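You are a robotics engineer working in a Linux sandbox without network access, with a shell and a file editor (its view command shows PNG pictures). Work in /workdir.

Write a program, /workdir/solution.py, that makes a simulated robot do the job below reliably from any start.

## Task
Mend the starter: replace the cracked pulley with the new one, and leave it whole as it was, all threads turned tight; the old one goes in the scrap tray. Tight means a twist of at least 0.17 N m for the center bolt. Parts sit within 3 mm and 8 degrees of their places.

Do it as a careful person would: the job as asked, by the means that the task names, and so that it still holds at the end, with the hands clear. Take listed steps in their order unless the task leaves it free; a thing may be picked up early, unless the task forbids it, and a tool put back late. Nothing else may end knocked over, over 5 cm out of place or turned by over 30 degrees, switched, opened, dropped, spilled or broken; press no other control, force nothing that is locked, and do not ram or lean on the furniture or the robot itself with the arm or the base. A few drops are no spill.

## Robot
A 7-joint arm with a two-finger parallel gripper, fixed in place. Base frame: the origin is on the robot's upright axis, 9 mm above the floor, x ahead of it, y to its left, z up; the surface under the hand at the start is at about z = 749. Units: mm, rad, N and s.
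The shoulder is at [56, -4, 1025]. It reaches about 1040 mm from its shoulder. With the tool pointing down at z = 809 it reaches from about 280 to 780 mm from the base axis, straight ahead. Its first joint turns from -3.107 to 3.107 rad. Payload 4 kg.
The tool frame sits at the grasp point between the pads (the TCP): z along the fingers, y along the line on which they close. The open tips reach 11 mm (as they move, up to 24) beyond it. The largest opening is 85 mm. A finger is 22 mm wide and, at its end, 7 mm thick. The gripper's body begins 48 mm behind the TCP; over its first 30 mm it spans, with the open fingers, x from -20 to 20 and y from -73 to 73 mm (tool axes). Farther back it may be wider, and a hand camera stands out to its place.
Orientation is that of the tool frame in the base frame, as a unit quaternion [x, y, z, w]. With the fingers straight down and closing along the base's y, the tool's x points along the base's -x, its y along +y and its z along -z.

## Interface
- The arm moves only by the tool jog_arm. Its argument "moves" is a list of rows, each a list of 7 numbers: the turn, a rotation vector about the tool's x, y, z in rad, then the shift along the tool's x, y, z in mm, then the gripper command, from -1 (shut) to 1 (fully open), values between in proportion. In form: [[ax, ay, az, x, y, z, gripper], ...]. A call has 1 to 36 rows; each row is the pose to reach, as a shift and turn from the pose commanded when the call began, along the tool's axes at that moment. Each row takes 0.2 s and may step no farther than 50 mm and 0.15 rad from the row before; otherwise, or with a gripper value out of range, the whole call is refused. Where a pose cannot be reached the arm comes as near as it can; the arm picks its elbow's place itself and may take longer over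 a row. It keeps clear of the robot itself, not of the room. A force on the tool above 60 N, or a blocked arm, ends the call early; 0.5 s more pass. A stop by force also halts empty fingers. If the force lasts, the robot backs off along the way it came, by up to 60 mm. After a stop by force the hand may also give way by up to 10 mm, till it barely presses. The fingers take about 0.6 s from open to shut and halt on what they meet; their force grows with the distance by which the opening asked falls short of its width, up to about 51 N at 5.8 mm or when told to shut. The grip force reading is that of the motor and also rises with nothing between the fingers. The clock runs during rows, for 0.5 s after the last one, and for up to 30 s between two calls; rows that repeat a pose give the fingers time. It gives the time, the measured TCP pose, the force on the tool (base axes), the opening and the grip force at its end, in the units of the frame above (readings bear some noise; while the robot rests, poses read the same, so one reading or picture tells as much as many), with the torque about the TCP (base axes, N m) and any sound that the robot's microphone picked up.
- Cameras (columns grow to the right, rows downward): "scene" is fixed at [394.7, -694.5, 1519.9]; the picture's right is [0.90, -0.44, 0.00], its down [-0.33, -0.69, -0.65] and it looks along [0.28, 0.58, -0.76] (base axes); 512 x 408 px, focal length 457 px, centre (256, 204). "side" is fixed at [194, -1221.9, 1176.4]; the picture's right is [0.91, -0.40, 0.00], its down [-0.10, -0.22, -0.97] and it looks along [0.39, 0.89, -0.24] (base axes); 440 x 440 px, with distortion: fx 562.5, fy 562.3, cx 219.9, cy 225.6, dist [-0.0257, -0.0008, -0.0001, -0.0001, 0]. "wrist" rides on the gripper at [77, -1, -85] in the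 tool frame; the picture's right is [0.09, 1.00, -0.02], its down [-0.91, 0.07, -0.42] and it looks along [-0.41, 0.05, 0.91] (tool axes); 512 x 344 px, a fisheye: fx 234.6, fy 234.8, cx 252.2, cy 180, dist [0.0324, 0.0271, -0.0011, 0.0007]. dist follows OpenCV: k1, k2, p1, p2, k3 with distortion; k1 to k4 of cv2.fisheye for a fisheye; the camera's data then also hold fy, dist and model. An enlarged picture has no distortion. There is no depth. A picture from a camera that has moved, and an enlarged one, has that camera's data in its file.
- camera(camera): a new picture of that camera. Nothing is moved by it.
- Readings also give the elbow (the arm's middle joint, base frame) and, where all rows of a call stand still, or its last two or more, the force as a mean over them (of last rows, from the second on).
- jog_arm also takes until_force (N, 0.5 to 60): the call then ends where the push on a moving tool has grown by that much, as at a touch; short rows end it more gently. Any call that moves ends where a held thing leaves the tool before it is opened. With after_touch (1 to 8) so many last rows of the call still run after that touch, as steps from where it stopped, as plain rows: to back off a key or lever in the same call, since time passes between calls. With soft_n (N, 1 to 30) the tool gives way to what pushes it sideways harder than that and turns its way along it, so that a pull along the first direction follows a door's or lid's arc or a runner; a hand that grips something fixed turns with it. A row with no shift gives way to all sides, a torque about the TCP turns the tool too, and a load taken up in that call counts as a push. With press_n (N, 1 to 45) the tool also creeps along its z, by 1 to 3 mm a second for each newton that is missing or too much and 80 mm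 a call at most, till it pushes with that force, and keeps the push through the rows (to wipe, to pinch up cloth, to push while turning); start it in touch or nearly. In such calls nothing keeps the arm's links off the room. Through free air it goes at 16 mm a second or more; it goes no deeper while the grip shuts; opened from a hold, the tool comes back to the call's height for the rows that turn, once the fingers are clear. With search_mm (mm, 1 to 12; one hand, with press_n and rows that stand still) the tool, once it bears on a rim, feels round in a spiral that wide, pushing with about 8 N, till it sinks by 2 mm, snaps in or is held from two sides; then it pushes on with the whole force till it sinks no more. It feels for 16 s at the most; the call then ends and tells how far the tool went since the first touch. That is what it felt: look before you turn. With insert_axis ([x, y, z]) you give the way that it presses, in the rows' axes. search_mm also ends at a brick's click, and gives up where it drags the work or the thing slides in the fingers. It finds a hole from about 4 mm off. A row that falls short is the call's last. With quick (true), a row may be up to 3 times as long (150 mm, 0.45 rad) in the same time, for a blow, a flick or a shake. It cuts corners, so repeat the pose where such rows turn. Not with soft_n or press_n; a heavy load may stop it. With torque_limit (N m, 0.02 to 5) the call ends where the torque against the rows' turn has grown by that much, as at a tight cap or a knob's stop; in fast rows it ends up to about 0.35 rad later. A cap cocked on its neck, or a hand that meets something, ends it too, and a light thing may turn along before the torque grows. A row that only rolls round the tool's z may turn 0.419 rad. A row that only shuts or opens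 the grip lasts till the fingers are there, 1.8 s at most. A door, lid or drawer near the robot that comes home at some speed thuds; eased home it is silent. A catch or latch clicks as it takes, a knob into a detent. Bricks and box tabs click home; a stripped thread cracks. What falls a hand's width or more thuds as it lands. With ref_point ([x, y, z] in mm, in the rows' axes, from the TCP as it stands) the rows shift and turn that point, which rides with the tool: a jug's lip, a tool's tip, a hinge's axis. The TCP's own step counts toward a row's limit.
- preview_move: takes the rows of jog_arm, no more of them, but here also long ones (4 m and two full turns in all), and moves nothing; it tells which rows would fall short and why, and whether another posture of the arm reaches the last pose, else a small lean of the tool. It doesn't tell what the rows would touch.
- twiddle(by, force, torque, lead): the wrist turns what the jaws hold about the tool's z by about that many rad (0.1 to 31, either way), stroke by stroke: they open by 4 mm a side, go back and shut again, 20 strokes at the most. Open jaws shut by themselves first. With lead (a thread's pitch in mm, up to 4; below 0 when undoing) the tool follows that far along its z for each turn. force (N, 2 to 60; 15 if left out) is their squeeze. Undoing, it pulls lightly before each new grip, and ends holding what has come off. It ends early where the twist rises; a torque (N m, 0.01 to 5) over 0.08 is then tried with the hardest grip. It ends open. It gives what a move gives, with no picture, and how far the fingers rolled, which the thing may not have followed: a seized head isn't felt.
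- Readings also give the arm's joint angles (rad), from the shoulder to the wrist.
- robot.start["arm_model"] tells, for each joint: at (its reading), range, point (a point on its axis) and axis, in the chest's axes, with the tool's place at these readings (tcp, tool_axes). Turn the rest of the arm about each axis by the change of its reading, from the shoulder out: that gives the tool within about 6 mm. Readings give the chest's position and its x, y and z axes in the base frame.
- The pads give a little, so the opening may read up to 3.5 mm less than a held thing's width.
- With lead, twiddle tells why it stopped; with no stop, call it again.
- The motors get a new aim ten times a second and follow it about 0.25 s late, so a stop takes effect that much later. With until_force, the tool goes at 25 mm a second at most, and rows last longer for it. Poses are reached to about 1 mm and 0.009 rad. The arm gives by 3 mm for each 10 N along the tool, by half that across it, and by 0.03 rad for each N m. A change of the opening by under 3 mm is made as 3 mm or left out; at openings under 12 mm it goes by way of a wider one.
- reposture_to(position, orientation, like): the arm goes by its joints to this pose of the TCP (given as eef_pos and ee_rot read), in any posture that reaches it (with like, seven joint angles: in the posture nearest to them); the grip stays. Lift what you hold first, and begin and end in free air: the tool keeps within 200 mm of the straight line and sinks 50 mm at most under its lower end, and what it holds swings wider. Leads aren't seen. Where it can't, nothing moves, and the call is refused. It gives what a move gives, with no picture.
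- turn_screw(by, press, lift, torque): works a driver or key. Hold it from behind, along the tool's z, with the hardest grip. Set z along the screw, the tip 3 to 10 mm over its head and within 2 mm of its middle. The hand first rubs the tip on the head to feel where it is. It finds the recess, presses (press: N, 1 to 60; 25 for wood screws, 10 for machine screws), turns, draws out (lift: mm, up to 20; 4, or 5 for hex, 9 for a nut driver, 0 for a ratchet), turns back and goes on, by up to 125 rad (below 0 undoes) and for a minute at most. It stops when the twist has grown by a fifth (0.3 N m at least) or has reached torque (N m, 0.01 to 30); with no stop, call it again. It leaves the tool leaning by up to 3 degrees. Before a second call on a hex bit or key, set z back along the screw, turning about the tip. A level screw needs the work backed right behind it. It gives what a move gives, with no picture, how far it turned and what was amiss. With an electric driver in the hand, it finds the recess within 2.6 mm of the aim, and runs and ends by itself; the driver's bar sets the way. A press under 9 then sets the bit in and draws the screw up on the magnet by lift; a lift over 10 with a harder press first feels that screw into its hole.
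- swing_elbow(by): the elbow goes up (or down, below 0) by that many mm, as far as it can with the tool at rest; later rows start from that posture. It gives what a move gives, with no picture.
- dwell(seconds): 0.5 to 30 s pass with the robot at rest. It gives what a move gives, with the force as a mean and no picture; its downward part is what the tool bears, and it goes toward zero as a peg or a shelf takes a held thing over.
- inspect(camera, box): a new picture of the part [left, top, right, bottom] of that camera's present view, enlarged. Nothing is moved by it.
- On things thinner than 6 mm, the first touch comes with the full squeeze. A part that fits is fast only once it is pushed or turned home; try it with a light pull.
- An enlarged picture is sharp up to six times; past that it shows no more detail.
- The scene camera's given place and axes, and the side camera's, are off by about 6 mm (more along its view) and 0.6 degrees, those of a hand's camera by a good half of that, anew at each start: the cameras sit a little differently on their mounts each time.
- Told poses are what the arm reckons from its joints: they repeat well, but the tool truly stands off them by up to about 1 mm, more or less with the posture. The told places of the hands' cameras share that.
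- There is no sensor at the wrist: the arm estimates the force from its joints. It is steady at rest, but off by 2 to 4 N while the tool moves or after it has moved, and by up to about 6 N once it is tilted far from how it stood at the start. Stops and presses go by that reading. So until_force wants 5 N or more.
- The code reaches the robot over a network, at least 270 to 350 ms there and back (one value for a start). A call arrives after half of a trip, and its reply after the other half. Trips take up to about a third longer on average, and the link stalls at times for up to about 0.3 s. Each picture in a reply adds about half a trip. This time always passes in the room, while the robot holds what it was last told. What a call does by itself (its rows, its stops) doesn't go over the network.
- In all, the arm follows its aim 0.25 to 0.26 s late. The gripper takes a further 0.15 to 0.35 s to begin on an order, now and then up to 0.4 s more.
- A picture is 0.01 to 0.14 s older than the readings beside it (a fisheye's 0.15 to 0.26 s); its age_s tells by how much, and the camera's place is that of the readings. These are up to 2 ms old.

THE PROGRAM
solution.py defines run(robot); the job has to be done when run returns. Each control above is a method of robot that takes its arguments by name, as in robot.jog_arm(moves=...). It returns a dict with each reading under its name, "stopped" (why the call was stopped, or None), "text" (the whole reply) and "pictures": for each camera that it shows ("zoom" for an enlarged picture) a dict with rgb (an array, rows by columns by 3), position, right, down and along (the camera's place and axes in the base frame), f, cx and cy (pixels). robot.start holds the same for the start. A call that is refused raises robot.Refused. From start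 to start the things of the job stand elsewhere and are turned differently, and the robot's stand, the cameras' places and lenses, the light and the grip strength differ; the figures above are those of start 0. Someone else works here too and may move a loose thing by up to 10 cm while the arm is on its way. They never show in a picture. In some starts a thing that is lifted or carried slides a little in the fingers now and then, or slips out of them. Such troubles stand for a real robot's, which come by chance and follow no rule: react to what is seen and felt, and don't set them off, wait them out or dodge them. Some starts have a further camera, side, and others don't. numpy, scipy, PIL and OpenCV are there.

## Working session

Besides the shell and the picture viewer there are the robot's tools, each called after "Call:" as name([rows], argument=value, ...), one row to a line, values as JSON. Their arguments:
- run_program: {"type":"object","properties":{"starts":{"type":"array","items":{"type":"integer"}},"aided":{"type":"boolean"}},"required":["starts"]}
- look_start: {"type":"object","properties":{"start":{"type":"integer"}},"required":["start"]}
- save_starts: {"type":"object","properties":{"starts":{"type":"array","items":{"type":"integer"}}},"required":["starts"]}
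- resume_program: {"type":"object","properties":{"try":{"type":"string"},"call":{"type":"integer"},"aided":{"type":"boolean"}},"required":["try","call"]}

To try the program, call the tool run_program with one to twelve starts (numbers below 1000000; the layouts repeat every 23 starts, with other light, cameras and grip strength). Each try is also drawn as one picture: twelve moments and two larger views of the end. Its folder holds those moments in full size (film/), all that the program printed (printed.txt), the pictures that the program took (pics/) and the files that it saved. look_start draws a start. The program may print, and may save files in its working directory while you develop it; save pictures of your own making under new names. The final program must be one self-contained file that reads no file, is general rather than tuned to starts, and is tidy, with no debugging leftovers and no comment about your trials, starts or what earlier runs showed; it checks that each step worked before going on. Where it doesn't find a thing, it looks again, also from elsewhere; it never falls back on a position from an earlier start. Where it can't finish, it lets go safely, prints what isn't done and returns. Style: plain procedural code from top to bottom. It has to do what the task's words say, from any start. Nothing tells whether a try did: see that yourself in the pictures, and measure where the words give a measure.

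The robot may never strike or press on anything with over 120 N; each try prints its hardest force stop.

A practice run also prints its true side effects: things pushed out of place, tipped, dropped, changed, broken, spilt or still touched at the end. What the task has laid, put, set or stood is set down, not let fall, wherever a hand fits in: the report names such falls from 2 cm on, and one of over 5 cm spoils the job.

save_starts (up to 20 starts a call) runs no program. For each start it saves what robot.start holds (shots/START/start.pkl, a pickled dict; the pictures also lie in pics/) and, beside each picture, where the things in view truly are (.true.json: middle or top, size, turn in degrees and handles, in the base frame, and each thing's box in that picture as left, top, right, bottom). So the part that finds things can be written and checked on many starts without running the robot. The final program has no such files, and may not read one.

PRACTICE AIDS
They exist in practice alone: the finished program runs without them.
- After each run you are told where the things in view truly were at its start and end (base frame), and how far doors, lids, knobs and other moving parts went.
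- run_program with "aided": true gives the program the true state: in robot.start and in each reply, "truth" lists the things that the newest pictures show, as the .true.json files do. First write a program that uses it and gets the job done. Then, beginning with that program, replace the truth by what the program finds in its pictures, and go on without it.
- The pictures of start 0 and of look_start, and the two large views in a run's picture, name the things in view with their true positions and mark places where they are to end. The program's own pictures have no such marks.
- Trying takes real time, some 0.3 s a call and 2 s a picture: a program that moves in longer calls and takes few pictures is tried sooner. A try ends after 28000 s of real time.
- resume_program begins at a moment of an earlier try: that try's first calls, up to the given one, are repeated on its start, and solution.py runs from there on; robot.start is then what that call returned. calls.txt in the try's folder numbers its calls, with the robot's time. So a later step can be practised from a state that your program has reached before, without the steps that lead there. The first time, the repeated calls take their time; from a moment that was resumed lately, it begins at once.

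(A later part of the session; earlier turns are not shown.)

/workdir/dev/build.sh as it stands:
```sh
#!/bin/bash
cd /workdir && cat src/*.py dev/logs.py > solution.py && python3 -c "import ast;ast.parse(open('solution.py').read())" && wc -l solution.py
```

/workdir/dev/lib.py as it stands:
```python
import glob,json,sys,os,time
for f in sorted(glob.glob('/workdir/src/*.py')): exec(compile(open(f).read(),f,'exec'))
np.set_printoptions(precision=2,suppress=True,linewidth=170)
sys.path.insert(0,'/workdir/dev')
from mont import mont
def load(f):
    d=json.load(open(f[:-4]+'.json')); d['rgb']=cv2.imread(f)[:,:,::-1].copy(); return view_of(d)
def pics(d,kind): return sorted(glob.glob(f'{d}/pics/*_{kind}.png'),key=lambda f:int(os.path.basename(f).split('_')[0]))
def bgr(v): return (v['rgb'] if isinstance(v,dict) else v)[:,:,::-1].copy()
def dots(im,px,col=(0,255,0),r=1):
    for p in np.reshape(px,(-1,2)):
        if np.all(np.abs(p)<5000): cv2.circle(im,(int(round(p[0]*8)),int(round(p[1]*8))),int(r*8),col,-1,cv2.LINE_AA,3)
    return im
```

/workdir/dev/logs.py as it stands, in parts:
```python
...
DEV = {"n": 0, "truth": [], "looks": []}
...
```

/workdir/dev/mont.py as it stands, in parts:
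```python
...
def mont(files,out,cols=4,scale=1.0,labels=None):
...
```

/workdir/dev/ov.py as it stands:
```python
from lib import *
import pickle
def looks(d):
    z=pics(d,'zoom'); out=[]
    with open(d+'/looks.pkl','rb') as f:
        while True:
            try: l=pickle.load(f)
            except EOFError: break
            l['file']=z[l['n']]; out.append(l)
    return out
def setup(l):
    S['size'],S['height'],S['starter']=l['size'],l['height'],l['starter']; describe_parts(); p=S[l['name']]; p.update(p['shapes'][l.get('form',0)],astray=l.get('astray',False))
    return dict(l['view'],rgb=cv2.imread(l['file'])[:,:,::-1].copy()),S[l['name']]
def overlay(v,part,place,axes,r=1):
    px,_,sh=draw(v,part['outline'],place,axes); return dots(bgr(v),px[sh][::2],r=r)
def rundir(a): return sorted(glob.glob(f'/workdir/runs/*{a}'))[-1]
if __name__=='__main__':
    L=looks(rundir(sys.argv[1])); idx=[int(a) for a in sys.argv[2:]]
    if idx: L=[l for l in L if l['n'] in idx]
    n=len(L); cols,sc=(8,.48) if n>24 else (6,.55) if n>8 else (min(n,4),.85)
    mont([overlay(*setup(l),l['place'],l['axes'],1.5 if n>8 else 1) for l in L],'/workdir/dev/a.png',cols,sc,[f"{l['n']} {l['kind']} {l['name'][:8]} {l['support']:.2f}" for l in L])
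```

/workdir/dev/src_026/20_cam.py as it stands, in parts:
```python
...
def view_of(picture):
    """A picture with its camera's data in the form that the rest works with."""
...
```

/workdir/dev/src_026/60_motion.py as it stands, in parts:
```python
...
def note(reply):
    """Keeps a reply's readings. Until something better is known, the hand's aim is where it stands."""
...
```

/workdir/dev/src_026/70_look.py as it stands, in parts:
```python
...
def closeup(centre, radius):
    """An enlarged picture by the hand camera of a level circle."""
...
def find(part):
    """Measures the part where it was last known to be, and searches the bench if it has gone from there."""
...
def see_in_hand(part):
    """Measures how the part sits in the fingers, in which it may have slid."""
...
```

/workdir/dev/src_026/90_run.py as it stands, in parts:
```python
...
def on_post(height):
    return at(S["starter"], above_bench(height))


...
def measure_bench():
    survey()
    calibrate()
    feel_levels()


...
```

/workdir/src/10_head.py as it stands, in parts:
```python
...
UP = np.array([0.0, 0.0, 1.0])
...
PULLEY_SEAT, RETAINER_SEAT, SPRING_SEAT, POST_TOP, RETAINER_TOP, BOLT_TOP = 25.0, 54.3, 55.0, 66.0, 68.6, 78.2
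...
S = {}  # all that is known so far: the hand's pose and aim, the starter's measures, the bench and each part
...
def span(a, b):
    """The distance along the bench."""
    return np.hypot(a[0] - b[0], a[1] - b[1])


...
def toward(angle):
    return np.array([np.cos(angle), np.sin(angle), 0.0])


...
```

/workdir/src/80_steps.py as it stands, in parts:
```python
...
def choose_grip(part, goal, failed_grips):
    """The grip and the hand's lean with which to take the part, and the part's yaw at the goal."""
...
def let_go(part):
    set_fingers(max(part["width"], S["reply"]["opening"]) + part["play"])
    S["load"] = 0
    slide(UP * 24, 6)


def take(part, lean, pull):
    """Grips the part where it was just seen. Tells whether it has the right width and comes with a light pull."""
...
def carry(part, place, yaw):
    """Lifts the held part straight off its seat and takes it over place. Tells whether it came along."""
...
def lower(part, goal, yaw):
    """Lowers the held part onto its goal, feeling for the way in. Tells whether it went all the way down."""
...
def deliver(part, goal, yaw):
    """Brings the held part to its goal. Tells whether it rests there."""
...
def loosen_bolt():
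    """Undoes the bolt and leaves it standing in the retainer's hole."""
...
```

Call:
run_program(starts=[1018,1019,1020,1021,1022,1023,1024,1025,1026,1027,1028,1029])

```text
start 1018: the program ran to its end; ended at 1148 s after 367 calls; force stops 0; side effects: none; picture: runs/029_start1018/film.png
truly, at the start (base frame, mm): new pulley middle [627.0, 31.0, 722.0], turned -121.0 degrees; starter pawl middle [635.0, -386.0, 754.0], turned -95.0 degrees; starter pawl middle [636.0, -313.0, 754.0], turned 85.0 degrees; pawl retainer middle [636.0, -349.0, 769.0], turned -95.0 degrees; center bolt middle [636.0, -349.0, 773.0], turned -95.0 degrees; cracked pulley middle [636.0, -349.0, 747.0], turned -95.0 degrees; scrap tray top [561.0, -573.0, 710.0], turned -102.0 degrees; paint can middle [410.0, -14.0, 781.0], turned -98.0 degrees; spark plug middle [613.0, 301.0, 754.0], turned -95.0 degrees
truly, at the end (base frame, mm): new pulley middle [636.0, -349.0, 747.0], turned -95.0 degrees; starter pawl middle [636.0, -386.0, 754.0], turned -95.0 degrees; pawl retainer middle [636.0, -349.0, 769.0], turned -96.0 degrees; center bolt middle [636.0, -349.0, 773.0], turned -97.0 degrees; cracked pulley middle [562.0, -572.0, 726.0], turned -113.0 degrees; scrap tray top [561.0, -573.0, 710.0], turned -102.0 degrees; scrap tray middle [561.0, -573.0, 718.0], turned -102.0 degrees; leaflet middle [878.0, -309.0, 832.0], turned -97.0 degrees
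The center bolt is down and has taken a twist of 0.30 N m.
The starter is mended and the cracked pulley lies in the scrap tray.

start 1019: the program ran to its end; ended at 1268 s after 392 calls; force stops 0; side effects: none; picture: runs/029_start1019/film.png
truly, at the start (base frame, mm): new pulley middle [203.0, -665.0, 743.0], turned 97.0 degrees; starter pawl middle [429.0, -573.0, 777.0], turned -139.0 degrees; starter pawl middle [479.0, -523.0, 777.0], turned 41.0 degrees; pawl retainer middle [454.0, -548.0, 793.0], turned -139.0 degrees; center bolt middle [454.0, -548.0, 798.0], turned -139.0 degrees; cracked pulley middle [454.0, -548.0, 770.0], turned -139.0 degrees; scrap tray top [646.0, -334.0, 731.0], turned -117.0 degrees
truly, at the end (base frame, mm): new pulley middle [454.0, -548.0, 770.0], turned 41.0 degrees; starter pawl middle [430.0, -573.0, 777.0], turned -139.0 degrees; starter pawl middle [479.0, -523.0, 777.0], turned 41.0 degrees; pawl retainer middle [454.0, -548.0, 793.0], turned -139.0 degrees; center bolt middle [454.0, -548.0, 798.0], turned -72.0 degrees; cracked pulley middle [647.0, -334.0, 747.0], turned -135.0 degrees; scrap tray top [646.0, -334.0, 731.0], turned -117.0 degrees; scrap tray middle [646.0, -334.0, 738.0], turned -117.0 degrees; spray bottle middle [583.0, -78.0, 867.0], turned -27.0 degrees; cover gasket middle [957.0, -169.0, 740.0], turned -139.0 degrees
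The center bolt is down and has taken a twist of 0.27 N m.
The starter is mended and the cracked pulley lies in the scrap tray.

start 1020: the program ran to its end; ended at 1220 s after 371 calls; force stops 0; side effects: none; picture: runs/029_start1020/film.png
truly, at the start (base frame, mm): new pulley middle [675.0, 22.0, 676.0], turned 31.0 degrees; starter pawl middle [688.0, -300.0, 704.0], turned -88.0 degrees; starter pawl middle [681.0, -236.0, 704.0], turned 92.0 degrees; pawl retainer middle [685.0, -268.0, 718.0], turned -88.0 degrees; center bolt middle [685.0, -268.0, 722.0], turned -88.0 degrees; cracked pulley middle [685.0, -268.0, 699.0], turned -88.0 degrees; scrap tray top [625.0, -461.0, 667.0], turned -76.0 degrees
truly, at the end (base frame, mm): new pulley middle [685.0, -268.0, 699.0], turned -88.0 degrees; starter pawl middle [688.0, -300.0, 704.0], turned -89.0 degrees; starter pawl middle [681.0, -236.0, 704.0], turned 92.0 degrees; pawl retainer middle [684.0, -268.0, 718.0], turned -88.0 degrees; center bolt middle [685.0, -268.0, 722.0], turned 26.0 degrees; cracked pulley middle [624.0, -461.0, 680.0], turned -113.0 degrees; scrap tray top [625.0, -461.0, 667.0], turned -76.0 degrees; scrap tray middle [625.0, -461.0, 673.0], turned -76.0 degrees; spray can middle [570.0, -666.0, 755.0], turned 78.0 degrees; leaflet middle [912.0, -373.0, 786.0], turned -87.0 degrees; mineral spirits bottle middle [773.0, -700.0, 777.0], turned -108.0 degrees
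The center bolt is down and has taken a twist of 0.27 N m.
The starter is mended and the cracked pulley lies in the scrap tray.

start 1021: the program ran to its end; ended at 1101 s after 375 calls; force stops 0; side effects: none; picture: runs/029_start1021/film.png
truly, at the start (base frame, mm): new pulley middle [626.0, 105.0, 822.0], turned -101.0 degrees; starter pawl middle [734.0, -189.0, 855.0], turned -76.0 degrees; starter pawl middle [712.0, -121.0, 855.0], turned 104.0 degrees; pawl retainer middle [723.0, -155.0, 871.0], turned -76.0 degrees; center bolt middle [723.0, -155.0, 875.0], turned -76.0 degrees; cracked pulley middle [723.0, -155.0, 848.0], turned -76.0 degrees; scrap tray top [613.0, -379.0, 811.0], turned -94.0 degrees; scrap tray middle [613.0, -379.0, 818.0], turned -94.0 degrees; spark plug socket middle [501.0, -67.0, 856.0], turned -90.0 degrees
truly, at the end (base frame, mm): new pulley middle [723.0, -155.0, 848.0], turned -77.0 degrees; starter pawl middle [733.0, -189.0, 855.0], turned -76.0 degrees; starter pawl middle [712.0, -121.0, 855.0], turned 104.0 degrees; pawl retainer middle [723.0, -155.0, 871.0], turned -74.0 degrees; center bolt middle [723.0, -155.0, 876.0], turned -44.0 degrees; cracked pulley middle [614.0, -379.0, 826.0], turned -91.0 degrees; scrap tray top [613.0, -379.0, 811.0], turned -94.0 degrees; scrap tray middle [613.0, -379.0, 818.0], turned -94.0 degrees; spark plug socket middle [501.0, -67.0, 856.0], turned -90.0 degrees
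The center bolt is down and has taken a twist of 0.27 N m.
The starter is mended and the cracked pulley lies in the scrap tray.

start 1022: the program ran to its end; ended at 1224 s after 383 calls; force stops 0; side effects: none; picture: runs/029_start1022/film.png
truly, at the start (base frame, mm): new pulley middle [467.0, -447.0, 655.0], turned -46.0 degrees; starter pawl middle [572.0, -313.0, 685.0], turned -95.0 degrees; starter pawl middle [573.0, -243.0, 685.0], turned 85.0 degrees; pawl retainer middle [572.0, -278.0, 700.0], turned -95.0 degrees; center bolt middle [572.0, -278.0, 704.0], turned -95.0 degrees; cracked pulley middle [572.0, -278.0, 679.0], turned -95.0 degrees; scrap tray top [581.0, -2.0, 644.0], turned -89.0 degrees; chain lube can middle [371.0, -258.0, 722.0], turned 70.0 degrees; scrap tray middle [581.0, -2.0, 651.0], turned -89.0 degrees
truly, at the end (base frame, mm): new pulley middle [573.0, -278.0, 679.0], turned -94.0 degrees; starter pawl middle [573.0, -313.0, 685.0], turned -94.0 degrees; starter pawl middle [572.0, -243.0, 685.0], turned 86.0 degrees; pawl retainer middle [573.0, -278.0, 700.0], turned -96.0 degrees; center bolt middle [572.0, -278.0, 704.0], turned 44.0 degrees; cracked pulley middle [582.0, -2.0, 659.0], turned -68.0 degrees; scrap tray top [581.0, -2.0, 644.0], turned -89.0 degrees; scrap tray middle [581.0, -2.0, 651.0], turned -89.0 degrees; spray bottle middle [813.0, -64.0, 765.0], turned 18.0 degrees; chain lube can middle [371.0, -258.0, 722.0], turned 70.0 degrees; cover gasket middle [658.0, 275.0, 649.0], turned -95.0 degrees; spark plug middle [539.0, 354.0, 683.0], turned -95.0 degrees; cover bolt middle [542.0, 397.0, 660.0], turned -95.0 degrees
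The center bolt is down and has taken a twist of 0.30 N m.
The starter is mended and the cracked pulley lies in the scrap tray.

start 1023: the program ran to its end; ended at 1115 s after 384 calls; force stops 0; side effects: none; picture: runs/029_start1023/film.png
truly, at the start (base frame, mm): new pulley middle [656.0, 207.0, 807.0], turned 89.0 degrees; starter pawl middle [672.0, -125.0, 839.0], turned -79.0 degrees; starter pawl middle [652.0, -51.0, 839.0], turned 101.0 degrees; pawl retainer middle [662.0, -88.0, 855.0], turned -79.0 degrees; center bolt middle [662.0, -88.0, 859.0], turned -79.0 degrees; cracked pulley middle [662.0, -88.0, 833.0], turned -79.0 degrees; scrap tray top [704.0, -341.0, 796.0], turned -54.0 degrees; spray bottle middle [476.0, 47.0, 930.0], turned -106.0 degrees; spark plug middle [445.0, 580.0, 841.0], turned -79.0 degrees
truly, at the end (base frame, mm): new pulley middle [662.0, -88.0, 833.0], turned 101.0 degrees; starter pawl middle [672.0, -124.0, 839.0], turned -79.0 degrees; pawl retainer middle [662.0, -88.0, 855.0], turned -79.0 degrees; center bolt middle [662.0, -88.0, 859.0], turned -20.0 degrees; cracked pulley middle [703.0, -340.0, 811.0], turned -113.0 degrees; scrap tray top [704.0, -341.0, 796.0], turned -54.0 degrees; mineral spirits bottle middle [462.0, -330.0, 918.0], turned 102.0 degrees; scrap tray middle [704.0, -341.0, 803.0], turned -54.0 degrees; spray bottle middle [476.0, 47.0, 930.0], turned -106.0 degrees
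The center bolt is down and has taken a twist of 0.27 N m.
The starter is mended and the cracked pulley lies in the scrap tray.

start 1024: the program ran to its end; ended at 1114 s after 369 calls; force stops 0; side effects: none; picture: runs/029_start1024/film.png
truly, at the start (base frame, mm): new pulley middle [493.0, -314.0, 747.0], turned -18.0 degrees; starter pawl middle [357.0, -556.0, 777.0], turned -129.0 degrees; starter pawl middle [396.0, -500.0, 777.0], turned 51.0 degrees; pawl retainer middle [377.0, -528.0, 791.0], turned -129.0 degrees; center bolt middle [377.0, -528.0, 795.0], turned -129.0 degrees; cracked pulley middle [377.0, -528.0, 770.0], turned -129.0 degrees; scrap tray top [230.0, -662.0, 737.0], turned -144.0 degrees; paint can middle [152.0, -377.0, 806.0], turned 125.0 degrees; spray can middle [291.0, -237.0, 825.0], turned 58.0 degrees; scrap tray middle [230.0, -662.0, 743.0], turned -144.0 degrees
truly, at the end (base frame, mm): new pulley middle [377.0, -528.0, 770.0], turned -129.0 degrees; starter pawl middle [358.0, -556.0, 777.0], turned -129.0 degrees; starter pawl middle [396.0, -500.0, 777.0], turned 51.0 degrees; pawl retainer middle [377.0, -528.0, 791.0], turned -128.0 degrees; center bolt middle [377.0, -528.0, 795.0], turned 26.0 degrees; cracked pulley middle [230.0, -663.0, 751.0], turned -136.0 degrees; scrap tray top [230.0, -662.0, 737.0], turned -144.0 degrees; scrap tray middle [230.0, -662.0, 743.0], turned -144.0 degrees; paint can middle [152.0, -377.0, 806.0], turned 125.0 degrees; leaflet middle [504.0, -722.0, 856.0], turned -134.0 degrees; spray can middle [291.0, -237.0, 825.0], turned 58.0 degrees
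The center bolt is down and has taken a twist of 0.27 N m.
The starter is mended and the cracked pulley lies in the scrap tray.

start 1025: the program ran to its end; ended at 905 s after 323 calls; force stops 0; side effects: none; picture: runs/029_start1025/film.png
truly, at the start (base frame, mm): new pulley middle [680.0, -254.0, 794.0], turned 158.0 degrees; starter pawl middle [744.0, -116.0, 826.0], turned -79.0 degrees; starter pawl middle [724.0, -45.0, 826.0], turned 101.0 degrees; pawl retainer middle [734.0, -80.0, 841.0], turned -79.0 degrees; center bolt middle [734.0, -80.0, 845.0], turned -79.0 degrees; cracked pulley middle [734.0, -80.0, 819.0], turned -79.0 degrees; scrap tray top [699.0, 298.0, 783.0], turned -53.0 degrees; mineral spirits bottle middle [500.0, -59.0, 910.0], turned -58.0 degrees
truly, at the end (base frame, mm): new pulley middle [734.0, -80.0, 819.0], turned 101.0 degrees; starter pawl middle [744.0, -116.0, 826.0], turned -80.0 degrees; starter pawl middle [724.0, -45.0, 826.0], turned 100.0 degrees; pawl retainer middle [735.0, -81.0, 841.0], turned -79.0 degrees; center bolt middle [274.0, 172.0, 792.0], turned -59.0 degrees; cracked pulley middle [480.0, 300.0, 794.0], turned -45.0 degrees; scrap tray top [699.0, 298.0, 783.0], turned -53.0 degrees; mineral spirits bottle middle [500.0, -59.0, 910.0], turned -58.0 degrees; leaflet middle [999.0, -148.0, 920.0], turned -94.0 degrees; scrap tray middle [699.0, 298.0, 790.0], turned -53.0 degrees
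Stopped, because the center bolt is not in its hole. Not done: tightening the center bolt; laying the cracked pulley in the scrap tray

start 1026: the program ran to its end; ended at 1194 s after 368 calls; force stops 0; side effects: none; picture: runs/029_start1026/film.png
truly, at the start (base frame, mm): new pulley middle [304.0, -477.0, 753.0], turned -85.0 degrees; starter pawl middle [544.0, -439.0, 784.0], turned -102.0 degrees; pawl retainer middle [548.0, -404.0, 799.0], turned -102.0 degrees; center bolt middle [548.0, -404.0, 803.0], turned -102.0 degrees; cracked pulley middle [548.0, -404.0, 778.0], turned -102.0 degrees; scrap tray top [713.0, -98.0, 742.0], turned -73.0 degrees
truly, at the end (base frame, mm): new pulley middle [548.0, -404.0, 778.0], turned -103.0 degrees; starter pawl middle [543.0, -439.0, 784.0], turned -103.0 degrees; starter pawl middle [554.0, -369.0, 784.0], turned 77.0 degrees; pawl retainer middle [549.0, -405.0, 799.0], turned -102.0 degrees; center bolt middle [548.0, -404.0, 803.0], turned 47.0 degrees; cracked pulley middle [713.0, -98.0, 757.0], turned -68.0 degrees; scrap tray top [713.0, -98.0, 742.0], turned -73.0 degrees; scrap tray middle [713.0, -98.0, 749.0], turned -73.0 degrees; cover gasket middle [698.0, 146.0, 747.0], turned -102.0 degrees; spark plug middle [596.0, 235.0, 786.0], turned -102.0 degrees; cover bolt middle [605.0, 280.0, 760.0], turned -102.0 degrees; valve cover middle [784.0, 302.0, 773.0], turned -91.0 degrees; cover bolt middle [615.0, 325.0, 760.0], turned -102.0 degrees
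The center bolt is down and has taken a twist of 0.30 N m.
The starter is mended and the cracked pulley lies in the scrap tray.

start 1027: the program ran to its end; ended at 1172 s after 374 calls; force stops 0; side effects: none; picture: runs/029_start1027/film.png
truly, at the start (base frame, mm): new pulley middle [377.0, -425.0, 711.0], turned -98.0 degrees; starter pawl middle [602.0, -387.0, 743.0], turned -104.0 degrees; starter pawl middle [615.0, -314.0, 743.0], turned 76.0 degrees; pawl retainer middle [609.0, -350.0, 759.0], turned -104.0 degrees; center bolt middle [609.0, -350.0, 763.0], turned -104.0 degrees; cracked pulley middle [609.0, -350.0, 736.0], turned -104.0 degrees; scrap tray top [661.0, -100.0, 699.0], turned -98.0 degrees; spark plug socket middle [365.0, -124.0, 742.0], turned 136.0 degrees
truly, at the end (base frame, mm): new pulley middle [609.0, -350.0, 736.0], turned -105.0 degrees; starter pawl middle [601.0, -387.0, 743.0], turned -105.0 degrees; starter pawl middle [616.0, -314.0, 743.0], turned 75.0 degrees; pawl retainer middle [609.0, -350.0, 759.0], turned -104.0 degrees; center bolt middle [609.0, -350.0, 763.0], turned 38.0 degrees; cracked pulley middle [661.0, -101.0, 715.0], turned -90.0 degrees; scrap tray top [661.0, -100.0, 699.0], turned -98.0 degrees; scrap tray middle [661.0, -100.0, 706.0], turned -98.0 degrees; spark plug socket middle [365.0, -124.0, 742.0], turned 136.0 degrees; leaflet middle [858.0, -391.0, 824.0], turned -104.0 degrees; cover gasket middle [790.0, 209.0, 708.0], turned -104.0 degrees
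The center bolt is down and has taken a twist of 0.30 N m.
The starter is mended and the cracked pulley lies in the scrap tray.

start 1028: the program ran to its end; ended at 1114 s after 385 calls; force stops 0; side effects: none; picture: runs/029_start1028/film.png
truly, at the start (base frame, mm): new pulley middle [358.0, -307.0, 672.0], turned -84.0 degrees; starter pawl middle [573.0, -318.0, 700.0], turned -102.0 degrees; starter pawl middle [581.0, -253.0, 700.0], turned 78.0 degrees; pawl retainer middle [577.0, -286.0, 714.0], turned -102.0 degrees; center bolt middle [577.0, -286.0, 718.0], turned -102.0 degrees; cracked pulley middle [577.0, -286.0, 695.0], turned -102.0 degrees; scrap tray top [579.0, -39.0, 662.0], turned -88.0 degrees
truly, at the end (base frame, mm): new pulley middle [577.0, -285.0, 695.0], turned -102.0 degrees; starter pawl middle [581.0, -253.0, 700.0], turned 78.0 degrees; pawl retainer middle [578.0, -286.0, 714.0], turned -101.0 degrees; center bolt middle [577.0, -286.0, 718.0], turned 56.0 degrees; cracked pulley middle [579.0, -40.0, 675.0], turned -68.0 degrees; scrap tray top [579.0, -39.0, 662.0], turned -88.0 degrees; scrap tray middle [579.0, -39.0, 668.0], turned -88.0 degrees; cover gasket middle [727.0, 252.0, 669.0], turned -102.0 degrees; spark plug middle [611.0, 347.0, 703.0], turned -102.0 degrees; cover bolt middle [619.0, 387.0, 679.0], turned -102.0 degrees
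truly, parts that move: brown parts box lid flap turns from 90 (shut) to 0 (open) degrees: 0 at the start, 0 to 0 on the way, 0 at the end
The center bolt is down and has taken a twist of 0.27 N m.
The starter is mended and the cracked pulley lies in the scrap tray.

start 1029: the program ran to its end; ended at 1083 s after 377 calls; force stops 0; side effects: none; picture: runs/029_start1029/film.png
truly, at the start (base frame, mm): new pulley middle [735.0, 136.0, 693.0], turned 136.0 degrees; starter pawl middle [727.0, -230.0, 725.0], turned -80.0 degrees; starter pawl middle [710.0, -160.0, 725.0], turned 100.0 degrees; pawl retainer middle [718.0, -195.0, 740.0], turned -80.0 degrees; center bolt middle [718.0, -195.0, 744.0], turned -80.0 degrees; cracked pulley middle [718.0, -195.0, 718.0], turned -80.0 degrees; scrap tray top [474.0, -330.0, 682.0], turned -108.0 degrees
truly, at the end (base frame, mm): new pulley middle [719.0, -195.0, 718.0], turned 99.0 degrees; starter pawl middle [727.0, -231.0, 725.0], turned -80.0 degrees; pawl retainer middle [719.0, -195.0, 740.0], turned -80.0 degrees; center bolt middle [718.0, -195.0, 744.0], turned 20.0 degrees; cracked pulley middle [471.0, -334.0, 697.0], turned -110.0 degrees; scrap tray top [458.0, -326.0, 682.0], turned -108.0 degrees; scrap tray middle [458.0, -326.0, 689.0], turned -108.0 degrees
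The center bolt is down and has taken a twist of 0.27 N m.
The starter is mended and the cracked pulley lies in the scrap tray.
```

```bash
cd /workdir/dev; python3 - <<'E'
from ov import *
d=rundir('029_start1025'); z=pics(d,'zoom'); print(len(z))
sel=z[5:13]+z[-8:]
mont([cv2.resize(cv2.imread(f),(300,300)) for f in sel],'a.png',6,1,[os.path.basename(f)[:3] for f in sel])
E
grep -n twiddle ../runs/029_start1025/calls.txt
```

```text
43
47:47 182.6 s twiddle
57:57 268.1 s twiddle
67:67 357.2 s twiddle
77:77 395.1 s twiddle
```

View /workdir/dev/a.png

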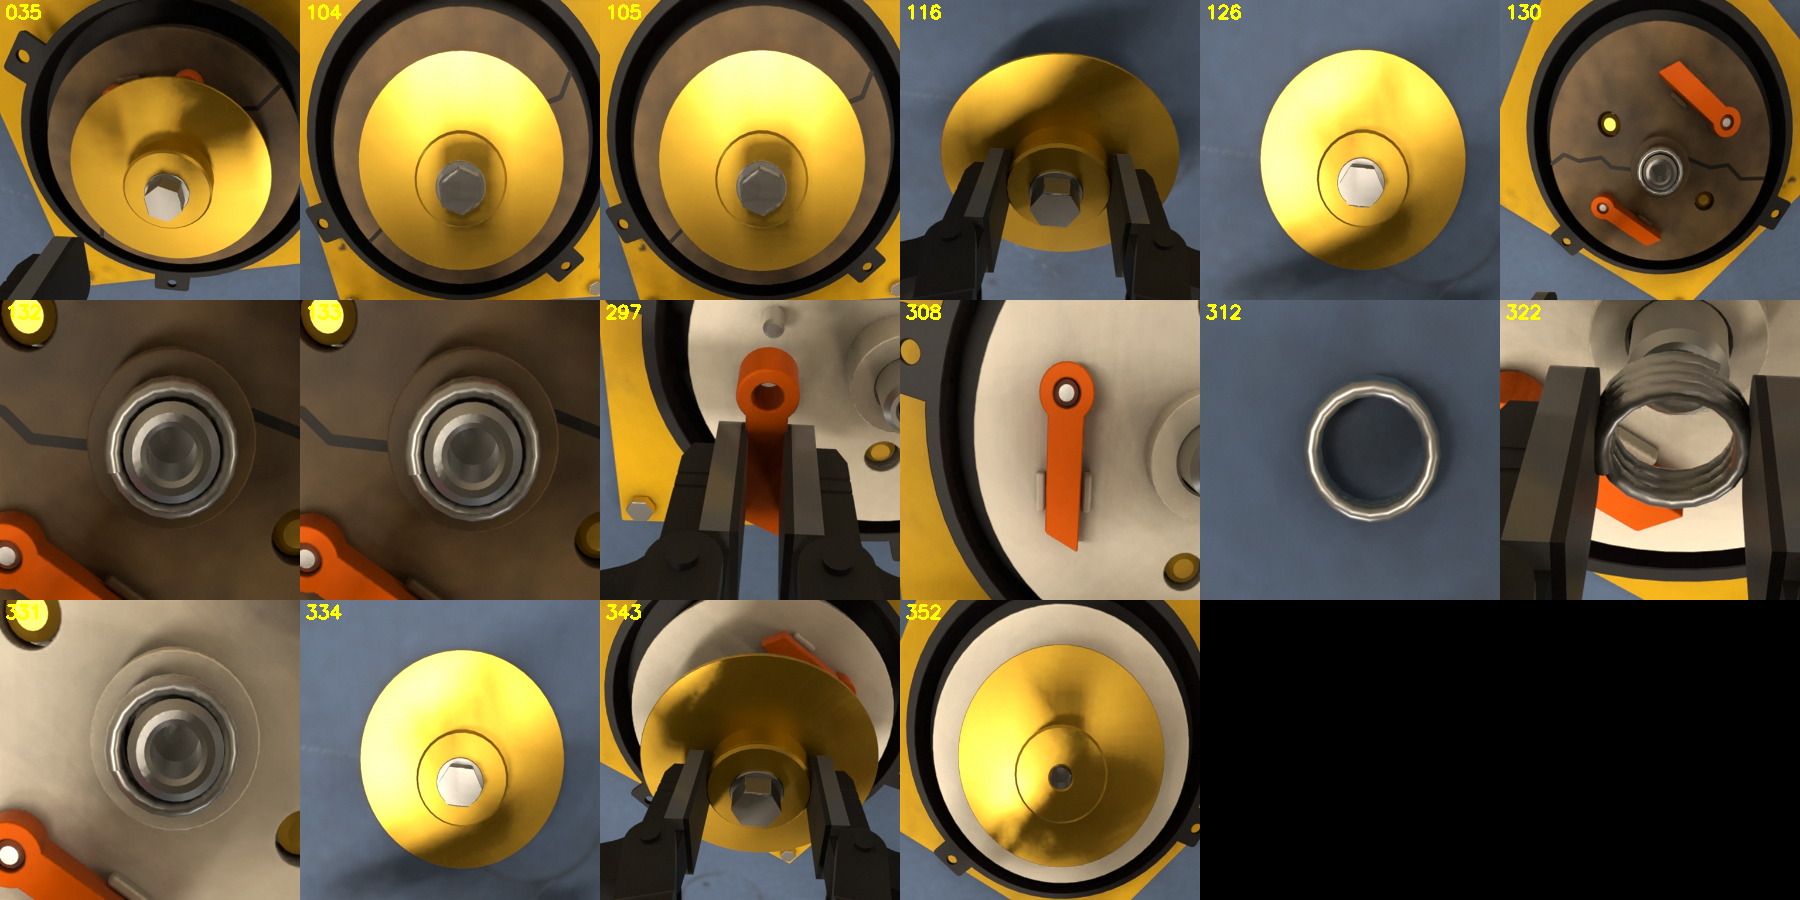

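```bash
cd /workdir; tail -22 runs/029_start1025/calls.txt | tr '\n' ';'; cat > solution.py <<'E'
def run(robot):
    s = robot.start
    print(s["text"].replace("\n", " | ")[:420])
    r = robot.inspect(camera="wrist", box=[150, 110, 350, 320])
    print([(t["name"], t["centre"], t["foot_top_z"], t["tilt"]) for t in r["truth"] if t["name"] in ("center bolt", "pawl retainer", "friction spring")])
E
```

```text
302 861.4 s jog_arm;303 863.9 s jog_arm;304 866.0 s jog_arm;305 867.9 s jog_arm;306 870.5 s jog_arm;307 874.6 s jog_arm;308 874.9 s inspect;309 876.7 s jog_arm;310 881.2 s jog_arm;311 882.6 s jog_arm;312 884.5 s jog_arm;313 886.0 s jog_arm;314 887.4 s jog_arm;315 888.9 s jog_arm;316 889.2 s inspect;317 891.0 s jog_arm;318 892.6 s jog_arm;319 894.1 s jog_arm;320 898.3 s jog_arm;321 900.1 s jog_arm;322 901.6 s jog_arm;323 904.8 s jog_arm;
```

Call:
resume_program(try="029_start1025", call=310, aided=true)

```text
start 1025: the program ran to its end; ended at 878 s after 1 calls; force stops 0; side effects: socket tipped; socket was pushed out of place; rc bolt is still touched; picture: runs/030_start1025/film.png
truly, at the start (base frame, mm): new pulley middle [680.0, -254.0, 794.0], turned 158.0 degrees; starter pawl middle [744.0, -116.0, 826.0], turned -79.0 degrees; starter pawl middle [724.0, -45.0, 826.0], turned 101.0 degrees; pawl retainer middle [734.0, -80.0, 841.0], turned -79.0 degrees; center bolt middle [734.0, -80.0, 845.0], turned -79.0 degrees; cracked pulley middle [734.0, -80.0, 819.0], turned -79.0 degrees; scrap tray top [699.0, 298.0, 783.0], turned -53.0 degrees; chain lube can middle [433.0, -198.0, 872.0], turned 0.0 degrees; spark plug socket middle [568.0, 66.0, 830.0], turned -133.0 degrees
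truly, at the end (base frame, mm): new pulley middle [734.0, -80.0, 819.0], turned 100.0 degrees; starter pawl middle [559.0, 180.0, 784.0], turned 22.0 degrees; starter pawl middle [725.0, -45.0, 826.0], turned 100.0 degrees; friction spring middle [734.0, -81.0, 840.0], turned -79.0 degrees; pawl retainer middle [647.0, 96.0, 786.0], turned -57.0 degrees; center bolt middle [734.0, -80.0, 854.0], turned -142.0 degrees; cracked pulley middle [479.0, 300.0, 794.0], turned -45.0 degrees; scrap tray top [699.0, 298.0, 783.0], turned -53.0 degrees; leaflet middle [999.0, -148.0, 920.0], turned -94.0 degrees; spark plug socket middle [515.0, 120.0, 792.0], turned -166.0 degrees; chain lube can middle [412.0, -189.0, 872.0], turned 0.0 degrees; scrap tray middle [699.0, 298.0, 790.0], turned -53.0 degrees
time_s: 876.9 | eef_pos: [738.9, -83.4, 882.7] | ee_rot: [0.928, -0.372, -0.003, -0.004] | ft_force: [-2.7, -0.3, 2.1] | torque: [0.02, 0.12, 0.08] | opening: 15.9 | grip_force: 55.7 | joint angles: [-0.086, 1.084, 0.168, 0.583, -0.157, 1.487, -0.585] | elbow: [430.0, -37.1, 1220.9] | joints allow a turn about the tool's z of: [2.618, -3.84] | chest position: [-0.1, 0.0, 1024.8] | chest axes: [[1.0, 0.0, 0.0001], [0.
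[('friction spring', [734.0, -81.0, 840.0], [834.0, 845.0], 0), ('pawl retainer', [647.0, 96.0, 786.0], [779.0, 793.0], 0), ('center bolt', [734.0, -80.0, 854.0], [841.0, 867.0], 0)]
```

```bash
cd /workdir; cat > solution.py <<'E'
def run(robot):
    s = robot.start
    print(s["text"].replace("\n", " | ")[:220])
    robot.inspect(camera="wrist", box=[150, 110, 350, 320])
    g = (s["opening"] + 14) / 42.5 - 1
    r = robot.jog_arm(moves=[[0, 0, 0, 0, 0, 0, g]])
    print(r["text"].replace("\n", " | ")[:220], r.get("sound"))
    robot.inspect(camera="wrist", box=[150, 110, 350, 320])
E
```

```text
(no output)
```

Call:
resume_program(try="029_start1025", call=310)

```text
start 1025: the program ran to its end; ended at 880 s after 3 calls; force stops 0; side effects: socket tipped; socket was pushed out of place; the hand isn't clear of rc spring; picture: runs/031_start1025/film.png
truly, at the start (base frame, mm): new pulley middle [680.0, -254.0, 794.0], turned 158.0 degrees; starter pawl middle [744.0, -116.0, 826.0], turned -79.0 degrees; starter pawl middle [724.0, -45.0, 826.0], turned 101.0 degrees; pawl retainer middle [734.0, -80.0, 841.0], turned -79.0 degrees; center bolt middle [734.0, -80.0, 845.0], turned -79.0 degrees; cracked pulley middle [734.0, -80.0, 819.0], turned -79.0 degrees; scrap tray top [699.0, 298.0, 783.0], turned -53.0 degrees; chain lube can middle [433.0, -198.0, 872.0], turned 0.0 degrees; spark plug socket middle [568.0, 66.0, 830.0], turned -133.0 degrees
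truly, at the end (base frame, mm): new pulley middle [734.0, -80.0, 819.0], turned 100.0 degrees; starter pawl middle [559.0, 180.0, 784.0], turned 22.0 degrees; starter pawl middle [725.0, -45.0, 826.0], turned 100.0 degrees; friction spring middle [734.0, -81.0, 840.0], turned -79.0 degrees; pawl retainer middle [647.0, 96.0, 786.0], turned -57.0 degrees; center bolt middle [734.0, -80.0, 854.0], turned -143.0 degrees; cracked pulley middle [479.0, 300.0, 794.0], turned -45.0 degrees; scrap tray top [699.0, 298.0, 783.0], turned -53.0 degrees; leaflet middle [999.0, -148.0, 920.0], turned -94.0 degrees; spark plug socket middle [515.0, 120.0, 792.0], turned -166.0 degrees; chain lube can middle [412.0, -189.0, 872.0], turned 0.0 degrees; scrap tray middle [699.0, 298.0, 790.0], turned -53.0 degrees
time_s: 876.9 | eef_pos: [738.9, -83.4, 882.7] | ee_rot: [0.928, -0.372, -0.003, -0.004] | ft_force: [-2.7, -0.3, 2.1] | torque: [0.02, 0.12, 0.08] | opening: 15.9 | grip_force: 55.7 | joint angles: [-0.086, 1.084, 0.168
time_s: 878.9 | eef_pos: [740.6, -84.6, 882.7] | ee_rot: [0.928, -0.372, -0.001, -0.007] | ft_force: [-0.5, -1.2, 1.5] | mean force: [-1.74, -0.48, 1.87] | torque: [0.05, 0.09, -0.03] | opening: 29.6 | grip_force: 0.0 |  None
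```

```bash
cd /workdir; cp dev/final_029.py solution.py; cat runs/029_start1025/pics/343_zoom.json; ls runs/029_start1025/film
```

```text
{"position": [789.8, -135.6, 963.0], "right": [-0.6627, -0.7489, 0.0047], "down": [-0.6525, 0.5804, 0.4871], "along": [-0.3675, 0.3197, -0.8733], "f": 583.9, "cx": 289.7, "cy": 228.5, "age_s": 0.16}00_0s.png
01_28s.png
02_57s.png
03_78s.png
04_94s.png
05_194s.png
06_357s.png
07_465s.png
08_545s.png
09_641s.png
10_798s.png
11_905s.png
```

```bash
cd /workdir; grep -h -A4 "held retainer" runs/025_start151/log.txt runs/021_start128/log.txt | cut -c1-150 | grep -v "^--"; dev/build.sh; cat > dev/exp_bolt.py <<'E'


def run(robot):
    S.update({"robot": robot, "opening": 85.0, "load": 0, "height": 1.0, "camera error": np.zeros(6), "spots taken": []})
    note(robot.start)
    lens = view_of(robot.start["pictures"]["wrist"])
    S["lens"] = dict(lens, eye=(lens["eye"] - S["place"]) @ S["axes"], axes=S["axes"].T @ lens["axes"])
    measure_bench(); loosen_bolt()
    part = S["retainer"]; rng = np.random.default_rng(2)
    def bolt():
        b = [t for t in DEV["truth"] if t["name"] == "center bolt"]
        return f"{span(b[0]['centre'], S['starter']):.0f}/{b[0]['foot_top_z'][1] - S['tight bolt top']:.0f}/t{b[0]['tilt']}" if b else "gone"
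    for off in (0, 0.7, 0.7, 1.2, 1.2, 1.2, 1.6, 1.6, 1.6, 2, 2, 2, 2.5, 2.5, 2.5, 3, 3, 3, 4, 4):
        find(part); before = bolt()
        if before == "gone" or float(before.split("/")[0]) > 8: print("LOST", before); break
        goal = {"place": on_post(RETAINER_SEAT) + off * toward(rng.uniform(0, 6.3)), "yaw": 0.0, "depth": (POST_TOP - RETAINER_SEAT) * S["height"] + 2, "tray": None}
        grip, lean, yaw = choose_grip(part, goal, [])
        part.update(grip)
        if not take(part, lean, 12): print("stuck"); loosen_bolt(); continue
        carry(part, goal["place"], yaw); see_in_hand(part); held = bolt()
        t0 = S["reply"]["time_s"]; ok = lower(part, goal, yaw); dt = S["reply"]["time_s"] - t0; f = S["reply"]["ft_force"]
        closeup(part["place"] + UP * 20, 35); low = bolt()
        if not ok:
            goal["place"] = on_post(RETAINER_SEAT); deliver(part, goal, yaw)
        let_go(part)
        print(off, "rest", before, "held", held, "low", low, ok, f"{dt:.0f}s", f)
E
cat dev/exp_bolt.py >> solution.py
```

```text
447.0 #8 held retainer [653.73  98.53 821.32] 22.6 0.1 sup 0.99 err [ 0.73 -0.47  1.32]  tilt 1
447.0 shift [-0.4   0.28  0.08] [ 0.03  0.05 -0.  ]
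456.8 lowered [0.69 0.22 0.22] [-0.5, 0.4, 0.4]
464.2 #9 see retainer [654.34  99.08 778.51] 22.9 0.0 sup 0.99 err [ 0.34  0.08 -0.49]  tilt 0
464.2 at? retainer [-0.08  0.07 -0.6 ] 0
871.1 #41 held retainer [734.21 -81.14 854.79] 0.1 0.1 sup 0.69 err [ 0.21 -0.14  1.79]  tilt 0
871.1 shift [0.12 0.21 0.17] [ 0.01  0.01 -0.  ]
877.4 lowered [ 0.66 -0.43  2.01] [0.6, -0.2, -0.5]
879.8 pressed 0 [ 0.66 -0.43  2.01] [-1.6, 0.4, 5.8]
896.9   note ['the tool went since the first touch: [-0.2, -0.3, 0.0]'] [735.1, -81.5, 862.8] 37.3
442.9 #8 held retainer [ 538.51 -330.57  821.53] -11.8 0.1 sup 0.9 err [-0.49  0.43  0.53]  tilt 1
442.9 shift [-0.54  0.06  0.25] [ 0.02  0.02 -0.  ]
452.8 lowered [ 0.68 -0.49  0.44] [-2.0, -1.1, 0.7]
460.4 #9 see retainer [ 539.64 -330.02  778.5 ] -11.9 0.0 sup 0.99 err [ 0.64 -0.02 -0.5 ]  tilt 0
460.4 at? retainer [ 0.78  0.17 -0.09] 0
1160.9 #60 held retainer [733.53 -80.9  853.72] 0.1 0.0 sup 0.91 err [-0.47  0.1  -0.28]  tilt 0
1160.9 shift [0.   0.4  0.22] [-0.   -0.05 -0.  ]
1167.3 lowered [0.82 0.33 0.85] [-1.8, -0.6, 1.5]
1175.0 #61 see retainer [734.75 -79.76 833.62] 0.1 0.0 sup 0.95 err [-0.25  0.24 -0.38]  tilt 0
1175.0 at? retainer [0.82 0.47 0.05] 0.001
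1424 solution.py
```

Call:
run_program(starts=[1025,115,146], aided=true)

```text
start 1025: the program ran to its end; ended at 947 s after 392 calls; force stops 0; side effects: none; picture: runs/032_start1025/film.png
truly, at the start (base frame, mm): new pulley middle [680.0, -254.0, 794.0], turned 158.0 degrees; starter pawl middle [744.0, -116.0, 826.0], turned -79.0 degrees; starter pawl middle [724.0, -45.0, 826.0], turned 101.0 degrees; pawl retainer middle [734.0, -80.0, 841.0], turned -79.0 degrees; center bolt middle [734.0, -80.0, 845.0], turned -79.0 degrees; cracked pulley middle [734.0, -80.0, 819.0], turned -79.0 degrees; scrap tray top [699.0, 298.0, 783.0], turned -53.0 degrees; chain lube can middle [433.0, -198.0, 872.0], turned 0.0 degrees; spark plug socket middle [568.0, 66.0, 830.0], turned -133.0 degrees
truly, at the end (base frame, mm): new pulley middle [680.0, -254.0, 794.0], turned 158.0 degrees; starter pawl middle [744.0, -115.0, 826.0], turned -79.0 degrees; starter pawl middle [724.0, -45.0, 826.0], turned 101.0 degrees; pawl retainer middle [733.0, -79.0, 841.0], turned -78.0 degrees; center bolt middle [726.0, -79.0, 854.0], turned -87.0 degrees; cracked pulley middle [734.0, -80.0, 819.0], turned -79.0 degrees; scrap tray top [699.0, 298.0, 783.0], turned -53.0 degrees; spark plug socket middle [568.0, 66.0, 830.0], turned -133.0 degrees; chain lube can middle [433.0, -198.0, 872.0], turned 0.0 degrees; leaflet middle [999.0, -148.0, 920.0], turned -94.0 degrees; scrap tray middle [699.0, 298.0, 790.0], turned -53.0 degrees
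0 rest 1/9/t0 held 1/21/t0 low 1/9/t0 True 7s [-1.1, 0.7, 1.1]
0.7 rest 1/9/t0 held 1/22/t1 low 1/9/t0 True 7s [-1.9, -1.2, 1.1]
0.7 rest 1/9/t0 held 2/21/t0 low 1/9/t0 True 7s [-0.8, 0.9, 0.9]
1.2 rest 1/9/t0 held 1/21/t0 low 1/9/t0 True 7s [-1.0, -0.1, -0.4]
1.2 rest 1/9/t0 held 3/21/t1 low 1/9/t0 True 7s [-0.3, 0.4, 0.9]
1.2 rest 1/9/t0 held 2/21/t0 low 1/9/t0 True 7s [0.1, 0.2, 1.5]
1.6 rest 1/9/t0 held 1/21/t0 low 1/9/t0 True 6s [-0.4, 0.2, 0.6]
1.6 rest 1/9/t0 held 2/22/t0 low 1/9/t0 True 7s [-0.8, 1.2, 1.3]
1.6 rest 1/9/t0 held 1/22/t0 low 1/9/t0 True 7s [-0.8, -0.9, -0.2]
2 rest 1/9/t0 held 4/21/t0 low 5/13/t16 True 7s [-0.1, 0.1, -1.1]
2 rest 5/13/t18 held 3/21/t3 low 2/11/t6 True 7s [-1.9, -0.7, -0.2]
2 rest 2/11/t6 held 1/23/t3 low 1/9/t0 True 9s [-2.7, 0.0, 6.2]
2.5 rest 1/9/t0 held 2/21/t0 low 1/9/t0 True 7s [2.3, -1.9, 1.3]
2.5 rest 1/9/t0 held 4/21/t1 low 1/9/t0 True 7s [1.5, 0.1, 0.6]
2.5 rest 1/9/t0 held 2/21/t0 low 4/13/t22 True 7s [0.4, -0.3, -0.3]
3 rest 5/14/t25 held 4/21/t1 low 5/13/t17 True 6s [-0.3, -1.4, 1.5]
3 rest 5/13/t19 held 3/21/t2 low 9/13/t58 True 26s [-2.1, 0.7, 6.8]
LOST 9/13/t57

start 115: the program ran to its end; ended at 956 s after 407 calls; force stops 0; side effects: none; picture: runs/032_start115/film.png
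truly, at the start (base frame, mm): new pulley middle [638.0, -400.0, 764.0], turned 13.0 degrees; starter pawl middle [666.0, -261.0, 795.0], turned -93.0 degrees; starter pawl middle [665.0, -189.0, 795.0], turned 87.0 degrees; pawl retainer middle [665.0, -225.0, 810.0], turned -93.0 degrees; center bolt middle [665.0, -225.0, 814.0], turned -93.0 degrees; cracked pulley middle [665.0, -225.0, 789.0], turned -93.0 degrees; scrap tray top [683.0, 39.0, 753.0], turned -73.0 degrees; paint can middle [412.0, -184.0, 826.0], turned 20.0 degrees
truly, at the end (base frame, mm): new pulley middle [638.0, -400.0, 764.0], turned 13.0 degrees; starter pawl middle [664.0, -189.0, 795.0], turned 87.0 degrees; pawl retainer middle [664.0, -228.0, 810.0], turned -101.0 degrees; center bolt middle [657.0, -231.0, 823.0], turned -52.0 degrees; cracked pulley middle [665.0, -225.0, 789.0], turned -93.0 degrees; scrap tray top [683.0, 39.0, 753.0], turned -73.0 degrees; paint can middle [412.0, -184.0, 826.0], turned 20.0 degrees; scrap tray middle [683.0, 39.0, 760.0], turned -73.0 degrees; mineral spirits bottle middle [834.0, -489.0, 869.0], turned -79.0 degrees; leaflet middle [993.0, -155.0, 878.0], turned -90.0 degrees
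0 rest 0/8/t0 held 1/22/t0 low 4/12/t23 True 6s [-0.4, -1.4, -0.6]
0.7 rest 4/12/t23 held 1/20/t0 low 0/8/t0 True 7s [-0.3, -0.5, -0.5]
0.7 rest 0/8/t0 held 1/22/t1 low 0/8/t0 True 7s [-0.7, -0.9, 0.0]
1.2 rest 0/8/t0 held 1/21/t1 low 0/8/t0 True 6s [-1.4, 0.1, 0.5]
1.2 rest 0/8/t0 held 1/21/t1 low 0/8/t0 True 32s [-0.9, 0.6, 1.7]
1.2 rest 0/8/t0 held 0/22/t0 low 0/8/t0 True 7s [-1.2, -2.1, 0.6]
1.6 rest 0/8/t0 held 2/21/t0 low 0/8/t0 True 6s [-0.9, -2.0, 1.4]
1.6 rest 0/8/t0 held 1/21/t1 low 0/8/t0 True 6s [-2.1, -0.2, -1.2]
1.6 rest 0/8/t0 held 2/20/t0 low 0/8/t0 True 7s [0.3, -0.9, 1.3]
2 rest 0/8/t0 held 2/22/t0 low 0/8/t0 True 6s [0.3, -0.3, 1.8]
2 rest 0/8/t0 held 1/21/t0 low 0/8/t0 True 6s [-0.4, -0.1, 2.1]
2 rest 0/8/t0 held 3/21/t1 low 0/8/t0 True 9s [-5.0, -1.4, 5.8]
2.5 rest 0/8/t0 held 3/22/t0 low 0/8/t0 True 43s [-2.7, 3.0, 10.2]
2.5 rest 0/8/t0 held 2/23/t0 low 0/8/t0 True 7s [1.2, 1.4, -0.3]
2.5 rest 0/8/t0 held 2/21/t0 low 0/8/t0 True 6s [-0.7, 0.0, 2.3]
3 rest 0/8/t0 held 2/20/t0 low 0/8/t0 True 9s [-0.7, 2.4, 5.8]
3 rest 0/8/t0 held 3/21/t0 low 5/13/t58 True 7s [1.0, -0.1, 1.3]
3 rest 5/13/t57 held 8/33/t57 low 8/14/t57 True 9s [-1.6, -1.7, 4.6]
LOST 10/13/t62

start 146: the program ran to its end; ended at 676 s after 225 calls; force stops 0; side effects: none; picture: runs/032_start146/film.png
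truly, at the start (base frame, mm): new pulley middle [675.0, 22.0, 676.0], turned 31.0 degrees; starter pawl middle [688.0, -300.0, 704.0], turned -88.0 degrees; starter pawl middle [681.0, -236.0, 704.0], turned 92.0 degrees; pawl retainer middle [685.0, -268.0, 718.0], turned -88.0 degrees; center bolt middle [685.0, -268.0, 722.0], turned -88.0 degrees; cracked pulley middle [685.0, -268.0, 699.0], turned -88.0 degrees; scrap tray top [625.0, -461.0, 667.0], turned -76.0 degrees
truly, at the end (base frame, mm): new pulley middle [675.0, 22.0, 676.0], turned 31.0 degrees; starter pawl middle [688.0, -300.0, 704.0], turned -88.0 degrees; starter pawl middle [681.0, -236.0, 704.0], turned 92.0 degrees; friction spring middle [685.0, -269.0, 717.0], turned -88.0 degrees; pawl retainer middle [661.0, -168.0, 685.0], turned -127.0 degrees; center bolt middle [599.0, 2.0, 672.0], turned 12.0 degrees; cracked pulley middle [685.0, -268.0, 699.0], turned -88.0 degrees; scrap tray top [625.0, -461.0, 667.0], turned -76.0 degrees; scrap tray middle [625.0, -461.0, 673.0], turned -76.0 degrees; leaflet middle [912.0, -373.0, 786.0], turned -87.0 degrees
0 rest 1/8/t0 held 0/19/t0 low 0/8/t0 True 6s [-1.8, 0.1, 0.5]
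0.7 rest 0/8/t0 held 1/19/t0 low 0/8/t0 True 6s [-0.8, 1.0, 0.8]
0.7 rest 0/8/t0 held 0/19/t0 low 0/8/t0 True 6s [-0.9, 0.4, 1.2]
1.2 rest 0/8/t0 held 1/18/t0 low 0/8/t0 True 7s [-2.9, 0.9, 0.0]
1.2 rest 0/8/t0 held 1/20/t0 low 0/8/t0 True 6s [-1.5, 1.2, 0.8]
1.2 rest 0/8/t0 held 1/19/t0 low 0/8/t0 True 6s [-0.9, 0.1, 1.1]
1.6 rest 0/8/t0 held 3/19/t1 low 283/-47/t105 False 30s [-0.7, 3.3, 7.6]
LOST 283/-47/t105
```

```bash
cd /workdir; cp dev/final_029.py solution.py
```

```text
(no output)
```

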